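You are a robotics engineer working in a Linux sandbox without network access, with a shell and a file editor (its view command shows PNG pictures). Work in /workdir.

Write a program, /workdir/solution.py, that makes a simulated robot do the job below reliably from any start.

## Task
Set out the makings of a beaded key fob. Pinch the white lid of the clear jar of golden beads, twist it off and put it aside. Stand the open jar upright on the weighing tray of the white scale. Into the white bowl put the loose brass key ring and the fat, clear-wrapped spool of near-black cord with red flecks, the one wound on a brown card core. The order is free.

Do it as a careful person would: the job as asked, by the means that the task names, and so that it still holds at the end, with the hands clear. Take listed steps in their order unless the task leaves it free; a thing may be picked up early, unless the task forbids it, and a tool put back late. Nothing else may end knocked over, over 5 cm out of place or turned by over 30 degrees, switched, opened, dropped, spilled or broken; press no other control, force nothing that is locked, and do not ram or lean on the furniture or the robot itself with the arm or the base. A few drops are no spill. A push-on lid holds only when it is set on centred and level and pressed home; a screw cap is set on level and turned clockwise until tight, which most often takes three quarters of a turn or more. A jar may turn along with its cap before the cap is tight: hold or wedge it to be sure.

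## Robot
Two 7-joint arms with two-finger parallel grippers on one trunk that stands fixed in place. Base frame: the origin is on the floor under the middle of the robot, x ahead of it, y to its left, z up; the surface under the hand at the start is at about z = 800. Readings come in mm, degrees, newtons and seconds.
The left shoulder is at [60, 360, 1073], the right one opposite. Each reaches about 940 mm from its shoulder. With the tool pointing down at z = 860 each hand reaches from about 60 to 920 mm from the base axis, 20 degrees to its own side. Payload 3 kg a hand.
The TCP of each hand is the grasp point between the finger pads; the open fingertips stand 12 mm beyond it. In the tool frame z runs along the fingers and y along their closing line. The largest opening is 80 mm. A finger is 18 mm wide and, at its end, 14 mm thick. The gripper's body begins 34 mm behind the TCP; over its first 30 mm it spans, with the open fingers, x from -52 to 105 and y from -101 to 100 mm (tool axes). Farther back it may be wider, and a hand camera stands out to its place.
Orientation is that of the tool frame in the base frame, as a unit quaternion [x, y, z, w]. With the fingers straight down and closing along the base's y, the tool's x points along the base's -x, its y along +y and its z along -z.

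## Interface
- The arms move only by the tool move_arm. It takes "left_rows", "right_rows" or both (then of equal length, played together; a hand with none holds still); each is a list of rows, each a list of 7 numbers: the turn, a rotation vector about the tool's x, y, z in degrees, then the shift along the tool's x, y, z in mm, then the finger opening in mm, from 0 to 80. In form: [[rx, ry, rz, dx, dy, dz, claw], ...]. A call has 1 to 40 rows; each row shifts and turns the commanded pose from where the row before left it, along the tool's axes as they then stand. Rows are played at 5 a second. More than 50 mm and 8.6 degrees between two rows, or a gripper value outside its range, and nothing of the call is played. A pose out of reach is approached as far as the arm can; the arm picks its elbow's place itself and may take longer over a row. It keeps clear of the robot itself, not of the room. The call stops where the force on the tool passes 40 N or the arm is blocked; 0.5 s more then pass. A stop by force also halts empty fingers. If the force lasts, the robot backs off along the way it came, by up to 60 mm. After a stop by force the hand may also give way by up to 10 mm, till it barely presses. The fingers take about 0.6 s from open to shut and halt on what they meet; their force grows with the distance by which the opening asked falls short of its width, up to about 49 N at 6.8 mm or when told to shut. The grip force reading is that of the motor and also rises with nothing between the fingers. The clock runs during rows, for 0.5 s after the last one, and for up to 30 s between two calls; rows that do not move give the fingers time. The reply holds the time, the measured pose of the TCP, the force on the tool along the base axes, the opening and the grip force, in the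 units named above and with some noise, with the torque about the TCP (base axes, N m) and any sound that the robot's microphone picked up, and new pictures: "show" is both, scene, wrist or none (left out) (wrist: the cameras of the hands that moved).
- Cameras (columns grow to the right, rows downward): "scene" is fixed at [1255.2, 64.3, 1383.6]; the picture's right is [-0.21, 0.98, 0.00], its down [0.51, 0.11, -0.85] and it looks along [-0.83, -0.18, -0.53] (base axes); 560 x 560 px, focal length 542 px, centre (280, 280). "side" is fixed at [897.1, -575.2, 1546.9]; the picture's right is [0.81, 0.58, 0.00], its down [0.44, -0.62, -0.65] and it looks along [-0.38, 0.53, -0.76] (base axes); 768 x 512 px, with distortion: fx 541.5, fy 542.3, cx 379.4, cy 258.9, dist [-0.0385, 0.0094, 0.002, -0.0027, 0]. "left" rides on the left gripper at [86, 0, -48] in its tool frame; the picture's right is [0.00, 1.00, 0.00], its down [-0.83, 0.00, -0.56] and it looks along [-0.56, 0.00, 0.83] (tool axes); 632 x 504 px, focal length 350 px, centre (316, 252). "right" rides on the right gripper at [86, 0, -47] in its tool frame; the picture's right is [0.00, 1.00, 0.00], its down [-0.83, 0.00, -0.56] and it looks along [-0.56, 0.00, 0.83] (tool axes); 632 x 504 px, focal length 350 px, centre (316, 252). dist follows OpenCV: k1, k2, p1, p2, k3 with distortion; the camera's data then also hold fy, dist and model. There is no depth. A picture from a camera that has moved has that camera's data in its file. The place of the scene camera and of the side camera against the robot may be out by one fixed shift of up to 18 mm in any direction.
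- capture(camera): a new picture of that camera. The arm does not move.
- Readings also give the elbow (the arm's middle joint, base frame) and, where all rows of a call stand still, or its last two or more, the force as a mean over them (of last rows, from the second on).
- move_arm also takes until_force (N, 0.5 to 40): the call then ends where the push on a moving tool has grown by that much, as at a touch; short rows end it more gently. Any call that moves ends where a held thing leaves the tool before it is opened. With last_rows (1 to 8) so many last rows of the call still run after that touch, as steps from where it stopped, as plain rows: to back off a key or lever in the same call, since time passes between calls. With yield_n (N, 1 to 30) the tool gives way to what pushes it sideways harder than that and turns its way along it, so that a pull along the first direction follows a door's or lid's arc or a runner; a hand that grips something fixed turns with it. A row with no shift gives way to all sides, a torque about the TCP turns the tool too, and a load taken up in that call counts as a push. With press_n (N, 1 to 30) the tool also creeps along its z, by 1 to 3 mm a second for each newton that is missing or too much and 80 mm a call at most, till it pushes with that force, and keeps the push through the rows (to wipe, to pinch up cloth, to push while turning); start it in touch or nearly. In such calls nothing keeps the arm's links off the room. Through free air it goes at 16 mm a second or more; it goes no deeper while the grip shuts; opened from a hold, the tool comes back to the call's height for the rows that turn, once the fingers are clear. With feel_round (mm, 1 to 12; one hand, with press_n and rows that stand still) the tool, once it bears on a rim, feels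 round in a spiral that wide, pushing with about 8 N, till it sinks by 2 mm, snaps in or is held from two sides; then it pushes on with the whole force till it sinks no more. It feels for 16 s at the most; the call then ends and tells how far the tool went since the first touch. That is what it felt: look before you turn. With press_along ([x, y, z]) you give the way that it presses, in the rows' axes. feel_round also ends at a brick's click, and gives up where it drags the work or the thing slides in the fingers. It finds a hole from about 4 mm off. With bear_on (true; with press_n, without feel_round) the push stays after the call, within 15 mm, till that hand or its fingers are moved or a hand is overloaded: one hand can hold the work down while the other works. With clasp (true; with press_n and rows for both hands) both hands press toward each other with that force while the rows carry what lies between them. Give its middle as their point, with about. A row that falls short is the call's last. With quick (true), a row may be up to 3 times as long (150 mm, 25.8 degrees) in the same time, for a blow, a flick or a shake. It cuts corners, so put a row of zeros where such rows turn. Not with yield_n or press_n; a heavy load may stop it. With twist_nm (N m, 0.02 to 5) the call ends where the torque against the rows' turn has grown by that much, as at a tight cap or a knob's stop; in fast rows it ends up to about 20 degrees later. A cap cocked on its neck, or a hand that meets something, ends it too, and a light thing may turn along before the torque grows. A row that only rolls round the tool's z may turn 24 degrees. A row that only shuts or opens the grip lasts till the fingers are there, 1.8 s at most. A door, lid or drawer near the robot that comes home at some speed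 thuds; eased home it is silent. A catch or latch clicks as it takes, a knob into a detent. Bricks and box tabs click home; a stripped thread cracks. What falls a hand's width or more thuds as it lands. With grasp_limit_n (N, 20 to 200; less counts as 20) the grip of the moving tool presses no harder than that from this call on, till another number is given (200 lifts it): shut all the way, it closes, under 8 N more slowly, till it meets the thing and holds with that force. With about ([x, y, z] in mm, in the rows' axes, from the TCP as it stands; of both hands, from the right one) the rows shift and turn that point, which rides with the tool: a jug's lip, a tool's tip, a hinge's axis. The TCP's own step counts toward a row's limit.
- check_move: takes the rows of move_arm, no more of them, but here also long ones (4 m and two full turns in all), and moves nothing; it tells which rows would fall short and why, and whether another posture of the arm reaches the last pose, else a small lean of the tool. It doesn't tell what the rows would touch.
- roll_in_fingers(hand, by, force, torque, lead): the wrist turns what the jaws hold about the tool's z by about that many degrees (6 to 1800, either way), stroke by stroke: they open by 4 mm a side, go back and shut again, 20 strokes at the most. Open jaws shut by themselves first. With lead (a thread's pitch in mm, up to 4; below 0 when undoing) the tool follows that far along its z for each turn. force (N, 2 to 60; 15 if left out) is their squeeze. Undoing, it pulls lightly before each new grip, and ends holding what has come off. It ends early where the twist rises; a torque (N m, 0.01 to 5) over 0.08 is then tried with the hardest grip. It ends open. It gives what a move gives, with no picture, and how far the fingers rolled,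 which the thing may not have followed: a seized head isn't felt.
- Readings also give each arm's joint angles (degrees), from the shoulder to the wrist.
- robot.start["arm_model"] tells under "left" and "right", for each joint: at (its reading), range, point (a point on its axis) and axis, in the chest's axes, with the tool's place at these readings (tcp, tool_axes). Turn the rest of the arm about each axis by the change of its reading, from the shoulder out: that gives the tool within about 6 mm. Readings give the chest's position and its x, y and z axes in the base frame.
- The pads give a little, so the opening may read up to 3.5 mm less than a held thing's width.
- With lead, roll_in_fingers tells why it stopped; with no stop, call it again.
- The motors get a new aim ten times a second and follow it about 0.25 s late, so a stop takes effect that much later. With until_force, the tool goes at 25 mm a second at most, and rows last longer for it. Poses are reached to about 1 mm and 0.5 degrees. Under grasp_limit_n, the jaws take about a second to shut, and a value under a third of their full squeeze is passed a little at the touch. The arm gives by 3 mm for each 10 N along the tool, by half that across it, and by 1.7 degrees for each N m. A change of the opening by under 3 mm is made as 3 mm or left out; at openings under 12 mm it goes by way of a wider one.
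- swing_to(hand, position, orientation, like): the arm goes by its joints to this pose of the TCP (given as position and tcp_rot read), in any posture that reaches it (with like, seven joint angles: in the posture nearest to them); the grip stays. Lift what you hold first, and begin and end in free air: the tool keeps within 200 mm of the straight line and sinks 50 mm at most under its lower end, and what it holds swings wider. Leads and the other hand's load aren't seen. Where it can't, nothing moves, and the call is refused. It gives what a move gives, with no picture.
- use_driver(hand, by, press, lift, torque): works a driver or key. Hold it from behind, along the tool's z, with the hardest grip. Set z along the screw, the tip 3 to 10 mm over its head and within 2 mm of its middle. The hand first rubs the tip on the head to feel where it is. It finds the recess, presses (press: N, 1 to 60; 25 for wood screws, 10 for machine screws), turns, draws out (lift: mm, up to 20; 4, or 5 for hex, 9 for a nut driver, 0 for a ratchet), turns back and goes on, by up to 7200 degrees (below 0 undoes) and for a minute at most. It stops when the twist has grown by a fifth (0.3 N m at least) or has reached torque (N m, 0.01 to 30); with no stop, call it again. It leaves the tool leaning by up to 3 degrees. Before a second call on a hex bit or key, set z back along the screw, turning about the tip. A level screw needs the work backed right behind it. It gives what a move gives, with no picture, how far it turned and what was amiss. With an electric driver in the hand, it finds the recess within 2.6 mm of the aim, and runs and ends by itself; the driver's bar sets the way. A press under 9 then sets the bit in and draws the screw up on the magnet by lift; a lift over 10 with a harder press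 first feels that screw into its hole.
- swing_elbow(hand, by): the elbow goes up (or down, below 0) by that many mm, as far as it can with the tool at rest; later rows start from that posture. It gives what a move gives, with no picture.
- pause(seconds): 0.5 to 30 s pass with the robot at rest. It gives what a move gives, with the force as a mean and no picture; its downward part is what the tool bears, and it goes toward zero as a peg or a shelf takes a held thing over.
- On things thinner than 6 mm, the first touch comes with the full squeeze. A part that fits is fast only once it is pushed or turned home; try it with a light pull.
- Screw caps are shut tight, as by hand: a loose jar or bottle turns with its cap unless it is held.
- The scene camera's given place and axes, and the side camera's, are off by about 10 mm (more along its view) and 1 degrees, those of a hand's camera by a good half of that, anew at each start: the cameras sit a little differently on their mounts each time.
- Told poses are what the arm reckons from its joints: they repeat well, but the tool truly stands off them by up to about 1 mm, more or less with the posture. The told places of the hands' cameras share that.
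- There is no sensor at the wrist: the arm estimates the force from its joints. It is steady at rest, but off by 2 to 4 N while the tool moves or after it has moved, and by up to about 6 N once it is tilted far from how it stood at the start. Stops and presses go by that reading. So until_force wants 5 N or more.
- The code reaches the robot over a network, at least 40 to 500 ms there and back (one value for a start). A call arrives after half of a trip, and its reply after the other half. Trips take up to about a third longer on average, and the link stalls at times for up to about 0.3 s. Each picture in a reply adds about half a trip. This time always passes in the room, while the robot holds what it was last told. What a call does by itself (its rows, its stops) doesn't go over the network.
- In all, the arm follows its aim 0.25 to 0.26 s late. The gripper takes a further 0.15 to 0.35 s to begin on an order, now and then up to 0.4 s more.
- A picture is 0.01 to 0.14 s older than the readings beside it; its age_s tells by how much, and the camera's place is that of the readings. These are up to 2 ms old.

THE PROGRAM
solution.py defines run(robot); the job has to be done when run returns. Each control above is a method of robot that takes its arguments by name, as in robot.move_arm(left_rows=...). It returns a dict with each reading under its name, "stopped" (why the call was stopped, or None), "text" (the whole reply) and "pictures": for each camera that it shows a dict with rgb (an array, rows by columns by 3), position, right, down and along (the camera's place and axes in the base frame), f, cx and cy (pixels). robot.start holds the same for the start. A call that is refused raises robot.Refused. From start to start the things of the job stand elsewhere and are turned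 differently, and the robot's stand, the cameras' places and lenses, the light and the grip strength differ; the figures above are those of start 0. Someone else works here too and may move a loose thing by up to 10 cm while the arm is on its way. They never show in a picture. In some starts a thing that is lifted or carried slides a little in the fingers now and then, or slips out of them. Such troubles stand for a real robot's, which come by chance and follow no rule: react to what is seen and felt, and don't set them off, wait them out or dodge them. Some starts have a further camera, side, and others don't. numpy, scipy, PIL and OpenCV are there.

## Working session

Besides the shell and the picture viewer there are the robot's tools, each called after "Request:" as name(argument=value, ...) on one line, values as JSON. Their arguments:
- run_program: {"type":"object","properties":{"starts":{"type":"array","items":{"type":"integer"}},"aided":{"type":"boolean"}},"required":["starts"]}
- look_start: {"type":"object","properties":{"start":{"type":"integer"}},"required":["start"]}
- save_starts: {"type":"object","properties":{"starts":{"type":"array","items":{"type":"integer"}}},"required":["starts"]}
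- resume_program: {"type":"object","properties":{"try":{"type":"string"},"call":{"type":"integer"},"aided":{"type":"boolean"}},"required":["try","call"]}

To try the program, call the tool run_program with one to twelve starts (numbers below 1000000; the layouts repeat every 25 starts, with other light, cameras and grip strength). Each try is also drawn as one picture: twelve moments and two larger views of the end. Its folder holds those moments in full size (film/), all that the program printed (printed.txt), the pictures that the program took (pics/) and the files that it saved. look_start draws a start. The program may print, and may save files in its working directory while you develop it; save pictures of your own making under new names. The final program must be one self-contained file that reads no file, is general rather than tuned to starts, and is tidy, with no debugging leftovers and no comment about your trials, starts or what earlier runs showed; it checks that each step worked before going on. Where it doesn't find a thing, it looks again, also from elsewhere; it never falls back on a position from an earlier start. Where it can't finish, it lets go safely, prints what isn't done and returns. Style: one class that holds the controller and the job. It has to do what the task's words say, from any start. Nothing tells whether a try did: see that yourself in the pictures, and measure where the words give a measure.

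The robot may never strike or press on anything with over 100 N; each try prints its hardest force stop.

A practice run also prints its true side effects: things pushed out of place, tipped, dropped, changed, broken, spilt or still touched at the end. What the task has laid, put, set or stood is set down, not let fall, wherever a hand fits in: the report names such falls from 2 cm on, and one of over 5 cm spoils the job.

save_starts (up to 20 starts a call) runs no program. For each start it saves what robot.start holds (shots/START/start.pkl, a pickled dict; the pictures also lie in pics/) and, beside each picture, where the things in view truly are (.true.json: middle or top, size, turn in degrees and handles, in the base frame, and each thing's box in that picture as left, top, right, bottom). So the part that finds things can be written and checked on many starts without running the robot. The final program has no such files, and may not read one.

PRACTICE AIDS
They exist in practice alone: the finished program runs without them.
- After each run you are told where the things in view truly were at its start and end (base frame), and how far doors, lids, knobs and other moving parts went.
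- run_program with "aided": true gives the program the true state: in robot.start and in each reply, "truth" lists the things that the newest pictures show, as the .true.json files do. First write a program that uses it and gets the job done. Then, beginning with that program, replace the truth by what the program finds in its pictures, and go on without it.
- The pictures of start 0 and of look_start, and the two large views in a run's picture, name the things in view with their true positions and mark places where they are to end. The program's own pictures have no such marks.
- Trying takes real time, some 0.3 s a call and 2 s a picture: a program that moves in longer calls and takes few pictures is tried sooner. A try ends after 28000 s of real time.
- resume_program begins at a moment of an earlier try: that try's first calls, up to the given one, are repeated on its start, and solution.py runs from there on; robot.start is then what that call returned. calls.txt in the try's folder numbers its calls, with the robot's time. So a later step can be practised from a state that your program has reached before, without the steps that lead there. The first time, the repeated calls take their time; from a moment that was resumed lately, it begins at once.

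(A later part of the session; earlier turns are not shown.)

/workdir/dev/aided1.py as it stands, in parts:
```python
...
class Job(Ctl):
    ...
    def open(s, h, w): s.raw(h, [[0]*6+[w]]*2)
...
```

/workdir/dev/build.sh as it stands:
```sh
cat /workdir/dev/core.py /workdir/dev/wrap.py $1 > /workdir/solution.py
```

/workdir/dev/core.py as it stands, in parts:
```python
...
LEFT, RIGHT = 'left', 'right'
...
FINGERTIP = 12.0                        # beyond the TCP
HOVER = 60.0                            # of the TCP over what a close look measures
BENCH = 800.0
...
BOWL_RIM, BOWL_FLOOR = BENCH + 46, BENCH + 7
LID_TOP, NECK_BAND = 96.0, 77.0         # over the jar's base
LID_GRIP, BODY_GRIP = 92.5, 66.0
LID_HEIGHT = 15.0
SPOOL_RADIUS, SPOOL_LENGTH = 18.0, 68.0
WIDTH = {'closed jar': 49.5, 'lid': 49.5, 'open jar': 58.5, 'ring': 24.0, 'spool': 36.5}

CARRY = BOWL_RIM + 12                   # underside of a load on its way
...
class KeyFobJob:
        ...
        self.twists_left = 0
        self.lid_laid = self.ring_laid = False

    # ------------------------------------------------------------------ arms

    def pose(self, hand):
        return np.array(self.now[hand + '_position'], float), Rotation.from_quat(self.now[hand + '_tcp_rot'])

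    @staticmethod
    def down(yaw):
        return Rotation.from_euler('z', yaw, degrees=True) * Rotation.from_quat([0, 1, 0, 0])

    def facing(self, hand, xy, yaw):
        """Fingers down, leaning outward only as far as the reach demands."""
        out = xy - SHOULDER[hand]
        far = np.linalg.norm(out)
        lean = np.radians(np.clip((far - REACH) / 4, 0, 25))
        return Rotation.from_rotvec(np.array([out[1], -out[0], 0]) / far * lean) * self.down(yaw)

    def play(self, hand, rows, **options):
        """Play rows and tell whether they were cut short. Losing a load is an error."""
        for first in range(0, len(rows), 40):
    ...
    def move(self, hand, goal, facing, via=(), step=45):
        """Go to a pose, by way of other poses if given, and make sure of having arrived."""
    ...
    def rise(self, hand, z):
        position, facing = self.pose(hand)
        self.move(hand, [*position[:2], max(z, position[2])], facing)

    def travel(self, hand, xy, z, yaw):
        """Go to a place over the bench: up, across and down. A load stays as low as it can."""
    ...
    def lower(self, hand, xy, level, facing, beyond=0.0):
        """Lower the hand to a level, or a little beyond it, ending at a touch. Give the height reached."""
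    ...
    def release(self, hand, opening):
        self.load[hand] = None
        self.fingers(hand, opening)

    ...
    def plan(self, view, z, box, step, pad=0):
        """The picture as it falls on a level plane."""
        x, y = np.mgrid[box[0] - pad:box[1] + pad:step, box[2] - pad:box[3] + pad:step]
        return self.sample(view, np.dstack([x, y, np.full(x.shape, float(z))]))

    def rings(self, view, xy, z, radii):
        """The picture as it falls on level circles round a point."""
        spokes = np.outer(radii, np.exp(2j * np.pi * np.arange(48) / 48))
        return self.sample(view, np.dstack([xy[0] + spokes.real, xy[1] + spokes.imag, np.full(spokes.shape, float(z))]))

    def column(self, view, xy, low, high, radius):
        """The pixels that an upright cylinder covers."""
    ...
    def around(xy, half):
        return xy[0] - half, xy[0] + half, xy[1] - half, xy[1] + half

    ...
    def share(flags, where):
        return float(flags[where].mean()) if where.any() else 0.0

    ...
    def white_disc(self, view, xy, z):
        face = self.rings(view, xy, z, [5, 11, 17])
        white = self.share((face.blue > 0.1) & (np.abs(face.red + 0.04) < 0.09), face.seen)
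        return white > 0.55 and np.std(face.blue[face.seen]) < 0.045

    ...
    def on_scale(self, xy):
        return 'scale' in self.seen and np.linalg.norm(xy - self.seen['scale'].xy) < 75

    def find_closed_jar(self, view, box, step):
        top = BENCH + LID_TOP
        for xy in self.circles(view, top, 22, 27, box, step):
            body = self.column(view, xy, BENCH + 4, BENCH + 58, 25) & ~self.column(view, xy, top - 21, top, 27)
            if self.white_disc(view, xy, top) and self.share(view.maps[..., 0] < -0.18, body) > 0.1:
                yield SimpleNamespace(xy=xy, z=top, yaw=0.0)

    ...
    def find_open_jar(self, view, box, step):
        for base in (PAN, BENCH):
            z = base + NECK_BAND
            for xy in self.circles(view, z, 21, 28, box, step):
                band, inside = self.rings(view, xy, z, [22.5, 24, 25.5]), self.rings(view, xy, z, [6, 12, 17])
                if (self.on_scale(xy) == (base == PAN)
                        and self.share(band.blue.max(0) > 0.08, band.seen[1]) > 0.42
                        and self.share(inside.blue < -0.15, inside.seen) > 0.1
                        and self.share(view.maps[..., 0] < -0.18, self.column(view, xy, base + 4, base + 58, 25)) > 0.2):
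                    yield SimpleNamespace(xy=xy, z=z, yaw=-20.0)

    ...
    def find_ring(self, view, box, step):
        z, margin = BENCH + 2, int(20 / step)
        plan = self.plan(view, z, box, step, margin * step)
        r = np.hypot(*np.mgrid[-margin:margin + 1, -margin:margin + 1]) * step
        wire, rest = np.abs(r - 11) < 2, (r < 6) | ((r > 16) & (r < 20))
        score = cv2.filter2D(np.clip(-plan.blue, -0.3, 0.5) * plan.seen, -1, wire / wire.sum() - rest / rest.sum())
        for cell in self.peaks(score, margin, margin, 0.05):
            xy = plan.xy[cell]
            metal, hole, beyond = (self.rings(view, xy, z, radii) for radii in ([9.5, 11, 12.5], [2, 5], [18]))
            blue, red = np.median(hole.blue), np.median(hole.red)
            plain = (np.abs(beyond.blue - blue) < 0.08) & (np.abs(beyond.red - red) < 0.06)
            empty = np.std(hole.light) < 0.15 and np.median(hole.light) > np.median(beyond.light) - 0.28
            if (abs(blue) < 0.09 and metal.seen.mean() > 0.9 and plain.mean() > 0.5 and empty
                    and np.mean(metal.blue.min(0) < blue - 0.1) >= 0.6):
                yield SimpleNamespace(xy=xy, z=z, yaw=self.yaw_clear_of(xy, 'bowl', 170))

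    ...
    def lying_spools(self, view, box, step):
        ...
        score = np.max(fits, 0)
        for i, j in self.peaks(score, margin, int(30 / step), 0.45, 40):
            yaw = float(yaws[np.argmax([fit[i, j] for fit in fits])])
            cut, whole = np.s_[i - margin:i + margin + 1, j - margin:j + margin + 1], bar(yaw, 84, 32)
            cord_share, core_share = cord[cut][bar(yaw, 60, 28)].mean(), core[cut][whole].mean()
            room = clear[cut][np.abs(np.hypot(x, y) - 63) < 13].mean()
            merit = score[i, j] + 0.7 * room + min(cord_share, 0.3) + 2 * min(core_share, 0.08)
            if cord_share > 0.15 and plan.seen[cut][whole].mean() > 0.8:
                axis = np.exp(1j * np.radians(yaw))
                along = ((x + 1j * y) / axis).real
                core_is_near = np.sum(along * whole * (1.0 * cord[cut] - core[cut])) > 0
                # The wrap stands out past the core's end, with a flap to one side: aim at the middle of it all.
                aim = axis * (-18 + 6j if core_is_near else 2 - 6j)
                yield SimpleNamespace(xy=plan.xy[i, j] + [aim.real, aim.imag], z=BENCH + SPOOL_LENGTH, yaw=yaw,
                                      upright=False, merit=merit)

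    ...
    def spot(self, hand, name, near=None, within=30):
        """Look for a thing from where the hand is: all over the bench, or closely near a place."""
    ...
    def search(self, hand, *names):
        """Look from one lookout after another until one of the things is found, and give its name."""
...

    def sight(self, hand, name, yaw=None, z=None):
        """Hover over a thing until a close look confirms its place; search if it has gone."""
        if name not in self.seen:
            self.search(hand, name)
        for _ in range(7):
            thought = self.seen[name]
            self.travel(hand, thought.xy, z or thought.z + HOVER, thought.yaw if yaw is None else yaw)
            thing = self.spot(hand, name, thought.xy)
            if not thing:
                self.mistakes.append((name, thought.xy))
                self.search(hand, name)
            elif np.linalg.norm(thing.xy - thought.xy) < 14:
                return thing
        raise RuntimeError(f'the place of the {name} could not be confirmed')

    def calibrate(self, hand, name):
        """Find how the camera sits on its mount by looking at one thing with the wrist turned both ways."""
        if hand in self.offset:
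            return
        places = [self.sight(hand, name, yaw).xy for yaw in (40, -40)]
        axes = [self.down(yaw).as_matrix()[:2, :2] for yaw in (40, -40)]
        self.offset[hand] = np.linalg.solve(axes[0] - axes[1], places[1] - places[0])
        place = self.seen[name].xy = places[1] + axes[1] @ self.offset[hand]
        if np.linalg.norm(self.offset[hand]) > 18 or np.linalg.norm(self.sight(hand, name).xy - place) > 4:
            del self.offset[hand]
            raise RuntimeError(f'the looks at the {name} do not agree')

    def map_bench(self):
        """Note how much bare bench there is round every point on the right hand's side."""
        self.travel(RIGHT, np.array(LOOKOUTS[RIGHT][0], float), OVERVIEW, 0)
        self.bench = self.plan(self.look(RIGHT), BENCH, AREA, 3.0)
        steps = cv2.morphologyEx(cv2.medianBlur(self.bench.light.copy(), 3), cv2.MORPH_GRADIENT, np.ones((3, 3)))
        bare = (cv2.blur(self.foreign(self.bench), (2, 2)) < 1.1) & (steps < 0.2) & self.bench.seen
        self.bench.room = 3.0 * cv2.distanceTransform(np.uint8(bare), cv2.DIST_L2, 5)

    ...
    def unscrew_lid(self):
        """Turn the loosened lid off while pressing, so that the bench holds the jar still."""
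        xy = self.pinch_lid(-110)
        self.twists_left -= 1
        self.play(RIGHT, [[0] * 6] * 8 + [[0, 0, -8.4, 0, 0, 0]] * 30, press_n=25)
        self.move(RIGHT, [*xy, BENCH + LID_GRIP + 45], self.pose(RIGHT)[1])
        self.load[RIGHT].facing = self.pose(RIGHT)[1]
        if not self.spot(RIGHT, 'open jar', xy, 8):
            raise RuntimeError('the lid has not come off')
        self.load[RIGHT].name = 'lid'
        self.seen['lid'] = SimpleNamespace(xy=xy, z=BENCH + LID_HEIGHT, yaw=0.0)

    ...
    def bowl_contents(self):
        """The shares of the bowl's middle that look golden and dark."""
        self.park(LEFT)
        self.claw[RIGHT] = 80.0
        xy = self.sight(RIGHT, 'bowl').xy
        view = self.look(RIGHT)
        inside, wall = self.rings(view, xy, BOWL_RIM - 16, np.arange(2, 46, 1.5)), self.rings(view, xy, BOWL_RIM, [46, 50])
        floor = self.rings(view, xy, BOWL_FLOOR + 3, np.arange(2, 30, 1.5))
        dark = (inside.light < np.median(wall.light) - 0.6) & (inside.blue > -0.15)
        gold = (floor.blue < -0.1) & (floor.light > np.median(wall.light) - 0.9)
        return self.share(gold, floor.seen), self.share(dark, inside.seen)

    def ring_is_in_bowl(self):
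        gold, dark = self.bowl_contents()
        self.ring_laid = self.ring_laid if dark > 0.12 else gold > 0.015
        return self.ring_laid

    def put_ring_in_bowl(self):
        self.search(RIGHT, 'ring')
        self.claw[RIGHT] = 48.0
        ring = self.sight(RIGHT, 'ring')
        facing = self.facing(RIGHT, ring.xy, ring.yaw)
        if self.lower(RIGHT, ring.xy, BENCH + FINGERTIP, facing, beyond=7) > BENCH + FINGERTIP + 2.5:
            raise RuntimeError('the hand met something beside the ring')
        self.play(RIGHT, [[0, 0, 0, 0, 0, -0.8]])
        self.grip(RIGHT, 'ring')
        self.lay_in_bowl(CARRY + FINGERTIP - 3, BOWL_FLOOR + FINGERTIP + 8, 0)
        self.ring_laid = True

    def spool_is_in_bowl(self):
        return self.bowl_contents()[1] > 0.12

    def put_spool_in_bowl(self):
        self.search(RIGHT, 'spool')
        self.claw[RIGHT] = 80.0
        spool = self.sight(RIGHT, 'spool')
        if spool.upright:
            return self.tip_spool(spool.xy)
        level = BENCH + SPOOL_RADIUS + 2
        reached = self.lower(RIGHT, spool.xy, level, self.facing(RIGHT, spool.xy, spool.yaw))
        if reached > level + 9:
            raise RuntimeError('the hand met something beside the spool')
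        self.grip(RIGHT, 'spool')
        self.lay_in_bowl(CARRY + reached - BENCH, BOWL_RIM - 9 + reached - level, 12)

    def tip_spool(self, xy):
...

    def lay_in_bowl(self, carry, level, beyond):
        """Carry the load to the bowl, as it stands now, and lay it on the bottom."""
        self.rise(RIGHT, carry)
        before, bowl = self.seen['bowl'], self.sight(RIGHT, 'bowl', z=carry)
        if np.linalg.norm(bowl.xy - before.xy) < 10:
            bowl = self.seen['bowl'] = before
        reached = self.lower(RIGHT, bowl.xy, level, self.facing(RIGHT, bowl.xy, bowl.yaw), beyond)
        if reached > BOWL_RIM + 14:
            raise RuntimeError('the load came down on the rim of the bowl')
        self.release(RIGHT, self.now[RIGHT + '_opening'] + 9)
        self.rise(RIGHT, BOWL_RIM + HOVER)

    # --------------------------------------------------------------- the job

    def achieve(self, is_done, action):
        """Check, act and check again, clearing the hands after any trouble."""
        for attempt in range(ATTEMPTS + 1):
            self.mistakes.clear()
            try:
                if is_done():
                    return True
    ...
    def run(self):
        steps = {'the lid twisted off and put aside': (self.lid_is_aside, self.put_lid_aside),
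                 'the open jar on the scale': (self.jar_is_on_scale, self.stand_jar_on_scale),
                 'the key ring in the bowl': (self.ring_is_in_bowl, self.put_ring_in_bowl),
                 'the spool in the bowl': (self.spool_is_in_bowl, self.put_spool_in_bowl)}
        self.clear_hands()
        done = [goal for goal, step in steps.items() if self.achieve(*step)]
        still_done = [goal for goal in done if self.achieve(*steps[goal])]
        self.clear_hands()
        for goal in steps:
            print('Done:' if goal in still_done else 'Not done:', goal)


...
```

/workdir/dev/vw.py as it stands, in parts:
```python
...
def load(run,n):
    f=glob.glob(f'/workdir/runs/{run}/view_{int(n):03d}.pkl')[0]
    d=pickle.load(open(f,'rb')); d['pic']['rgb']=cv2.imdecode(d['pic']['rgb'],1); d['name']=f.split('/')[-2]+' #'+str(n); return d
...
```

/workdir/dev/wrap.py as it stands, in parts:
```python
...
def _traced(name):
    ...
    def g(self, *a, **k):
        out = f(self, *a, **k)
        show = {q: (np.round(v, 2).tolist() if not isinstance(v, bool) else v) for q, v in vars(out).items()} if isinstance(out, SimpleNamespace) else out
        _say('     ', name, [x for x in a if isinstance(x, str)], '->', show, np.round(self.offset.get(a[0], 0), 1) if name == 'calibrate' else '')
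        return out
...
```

```bash
cd /workdir/dev; python3 - <<'E'
s=open('core.py').read()
def rep(a,b):
    global s
    assert s.count(a)==1,(s.count(a),a)
    s=s.replace(a,b)
# finders
rep('''        white = self.share((face.blue > 0.1) & (np.abs(face.red + 0.04) < 0.09), face.seen)
        return white > 0.55 and np.std(face.blue[face.seen]) < 0.045''',
'''        white = self.share((face.blue > 0.03) & (np.abs(face.red + 0.04) < 0.1), face.seen)
        return white > 0.55 and np.std(face.blue[face.seen]) < 0.06''')
rep('''            if self.white_disc(view, xy, top) and self.share(view.maps[..., 0] < -0.18, body) > 0.1:''',
'''            if self.white_disc(view, xy, top) and self.share(view.maps[..., 0] < -0.1, body) > 0.05:''')
rep('''                        and self.share(band.blue.max(0) > 0.08, band.seen[1]) > 0.42
                        and self.share(inside.blue < -0.15, inside.seen) > 0.1
                        and self.share(view.maps[..., 0] < -0.18, self.column(view, xy, base + 4, base + 58, 25)) > 0.2):''',
'''                        and self.share(band.blue.max(0) > 0.06, band.seen[1]) > 0.38
                        and self.share(inside.blue < -0.12, inside.seen) > 0.1
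                        and self.share(view.maps[..., 0] < -0.12, self.column(view, xy, base + 4, base + 58, 25)) > 0.15):''')
rep("np.median(beyond.light) - 0.28","np.median(beyond.light) - 0.45")
rep('''                axis = np.exp(1j * np.radians(yaw))
                along = ((x + 1j * y) / axis).real
                core_is_near = np.sum(along * whole * (1.0 * cord[cut] - core[cut])) > 0
                # The wrap stands out past the core's end, with a flap to one side: aim at the middle of it all.
                aim = axis * (-18 + 6j if core_is_near else 2 - 6j)
                yield SimpleNamespace(xy=plan.xy[i, j] + [aim.real, aim.imag], z=BENCH + SPOOL_LENGTH, yaw=yaw,
                                      upright=False, merit=merit)''',
'''                middle = plan.xy[i, j] + self.down(yaw).apply([SLANT_VIEW, 0, 0])[:2]
                yield SimpleNamespace(xy=middle, z=BENCH + SPOOL_LENGTH, yaw=yaw, upright=False, merit=merit)''')
rep("SPOOL_RADIUS, SPOOL_LENGTH = 18.0, 68.0\n","SPOOL_RADIUS, SPOOL_LENGTH = 18.0, 68.0\nSLANT_VIEW = 5.0                        # a lying spool seems this much farther from the camera than it is\n")
# sight / calibrate
rep('''    def sight(self, hand, name, yaw=None, z=None):
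        """Hover over a thing until a close look confirms its place; search if it has gone."""
        if name not in self.seen:
            self.search(hand, name)
        for _ in range(7):
            thought = self.seen[name]
            self.travel(hand, thought.xy, z or thought.z + HOVER, thought.yaw if yaw is None else yaw)
            thing = self.spot(hand, name, thought.xy)
            if not thing:
                self.mistakes.append((name, thought.xy))
                self.search(hand, name)
''','''    def sight(self, hand, name, yaw=None):
        """Hover over a thing until a close look confirms its place. If it does not, search and look from another side."""
        if name not in self.seen:
            self.search(hand, name)
        for _ in range(7):
            thought = self.seen[name]
            aside = (0, 20, -20)[len(self.mistakes) % 3]
            self.travel(hand, thought.xy, thought.z + HOVER, (thought.yaw if yaw is None else yaw) + aside)
            thing = self.spot(hand, name, thought.xy)
            if not thing:
                self.mistakes.append((name, thought.xy))
                self.search(hand, name)
''')
rep('''        places = [self.sight(hand, name, yaw).xy for yaw in (40, -40)]
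        axes = [self.down(yaw).as_matrix()[:2, :2] for yaw in (40, -40)]
''','''        places, axes = zip(*[(self.sight(hand, name, yaw).xy, self.pose(hand)[1].as_matrix()[:2, :2]) for yaw in (40, -40)])
''')
rep('''        self.move(RIGHT, [*xy, BENCH + LID_GRIP + 45], self.pose(RIGHT)[1])
        self.load[RIGHT].facing = self.pose(RIGHT)[1]
        if not self.spot(RIGHT, 'open jar', xy, 8):
            raise RuntimeError('the lid has not come off')
        self.load[RIGHT].name = 'lid'
''','''        facing = self.load[RIGHT].facing = self.pose(RIGHT)[1]
        self.move(RIGHT, [*xy, BENCH + LID_GRIP + 45], facing)
        if not self.spot(RIGHT, 'open jar', xy, 8):
            if self.lower(RIGHT, xy + [6, 0], BENCH + LID_GRIP + 4, facing) < BENCH + LID_GRIP + 6:
                raise RuntimeError('the lid has not come off')
            self.rise(RIGHT, BENCH + LID_GRIP + 45)
            self.seen['open jar'] = SimpleNamespace(xy=xy, z=BENCH + NECK_BAND, yaw=-20.0)
        self.load[RIGHT].name = 'lid'
''')
rep('''        """The shares of the bowl's middle that look golden and dark."""''','''        """Whether the bowl shows the gold of the ring, and whether it is full of the spool's edges."""''')
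rep('''        inside, wall = self.rings(view, xy, BOWL_RIM - 16, np.arange(2, 46, 1.5)), self.rings(view, xy, BOWL_RIM, [46, 50])
        floor = self.rings(view, xy, BOWL_FLOOR + 3, np.arange(2, 30, 1.5))
        dark = (inside.light < np.median(wall.light) - 0.6) & (inside.blue > -0.15)
        gold = (floor.blue < -0.1) & (floor.light > np.median(wall.light) - 0.9)
        return self.share(gold, floor.seen), self.share(dark, inside.seen)

    def ring_is_in_bowl(self):
        gold, dark = self.bowl_contents()
        self.ring_laid = self.ring_laid if dark > 0.12 else gold > 0.015
        return self.ring_laid
''','''        floor = self.rings(view, xy, BOWL_FLOOR + 3, np.arange(2, 30, 1.5))
        inside = self.plan(view, BOWL_RIM - 16, self.around(xy, 44), 1.0)
        edges = self.contrast(inside.light) > 0.15
        return (self.share(floor.blue < -0.1, floor.seen) > 0.015,
                self.share(edges, inside.seen & (np.linalg.norm(inside.xy - xy, axis=-1) < 44)) > 0.3)

    def ring_is_in_bowl(self):
        ring, spool = self.bowl_contents()
        self.ring_laid = self.ring_laid if spool else ring
        return self.ring_laid
''')
rep('''        steps = cv2.morphologyEx(cv2.medianBlur(self.bench.light.copy(), 3), cv2.MORPH_GRADIENT, np.ones((3, 3)))
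''','''        steps = self.contrast(cv2.medianBlur(self.bench.light.copy(), 3))
''')
rep('''    @staticmethod
    def foreign(plan):''','''    @staticmethod
    def contrast(layer):
        return cv2.morphologyEx(layer.copy(), cv2.MORPH_GRADIENT, np.ones((3, 3)))

    @staticmethod
    def foreign(plan):''')
rep('''        self.lay_in_bowl(CARRY + FINGERTIP - 3, BOWL_FLOOR + FINGERTIP + 8, 0)
''','''        self.bring_to_bowl(CARRY + FINGERTIP)
        self.lay_in_bowl(BOWL_RIM + FINGERTIP + 6, BOWL_FLOOR + FINGERTIP + 8, 0)
''')
rep("        return self.bowl_contents()[1] > 0.12","        return self.bowl_contents()[1]")
rep('''        self.lay_in_bowl(CARRY + reached - BENCH, BOWL_RIM - 9 + reached - level, 12)
''','''        carry = CARRY + reached - BENCH
        self.bring_to_bowl(carry)
        position, facing = self.pose(RIGHT)
        if self.lower(RIGHT, position[:2], reached + 14, facing) > reached + 18:
            self.load[RIGHT].origin, self.load[RIGHT].facing = self.pose(RIGHT)
            raise RuntimeError('the spool has slid and hangs from the fingers')
        self.lay_in_bowl(carry, BOWL_RIM - 9 + reached - level, 12)
''')
rep(s[s.index('    def lay_in_bowl('):s.index('    # --------------------------------------------------------------- the job')],
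'''    def bring_to_bowl(self, carry):
        """Carry the load to just short of the bowl."""
        self.rise(RIGHT, carry)
        bowl = self.seen['bowl']
        way = self.pose(RIGHT)[0][:2] - bowl.xy
        if np.linalg.norm(way) > 120:
            self.travel(RIGHT, bowl.xy + 120 * way / np.linalg.norm(way), carry, bowl.yaw)

    def lay_in_bowl(self, carry, level, beyond):
        """Pass the load over the rim, see that the bowl is still there, and lay the load on its bottom."""
        bowl = self.seen['bowl']
        facing = self.facing(RIGHT, bowl.xy, bowl.yaw)
        self.rise(RIGHT, carry)
        self.move(RIGHT, [*bowl.xy, carry], facing, step=15)
        if not self.spot(RIGHT, 'bowl', bowl.xy, 12):
            raise RuntimeError('the bowl is no longer in its place')
        reached = self.lower(RIGHT, bowl.xy, level, facing, beyond)
        if reached > level + 14:
            self.rise(RIGHT, reached + 50)
            raise RuntimeError('the load does not go down into the bowl')
        self.release(RIGHT, self.now[RIGHT + '_opening'] + 9)
        self.rise(RIGHT, BOWL_RIM + HOVER)

''')
rep('''        done = [goal for goal, step in steps.items() if self.achieve(*step)]
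''','''        done = []
        for goal, step in steps.items():
            if self.achieve(*step):
                done.append(goal)
            elif 'open jar' not in self.seen or not self.on_scale(self.seen['open jar'].xy):
                break
''')
open('core.py','w').write(s)
E
sed -i "s/_say('     ', name, \[x for x in a if isinstance(x, str)\], '->', show,/_say('     ', name, [x for x in a if isinstance(x, str)], '->', show,/" wrap.py; sh build.sh; cd ..; python3 -c "import solution"; rm -f log.txt
```

```text
(no output)
```

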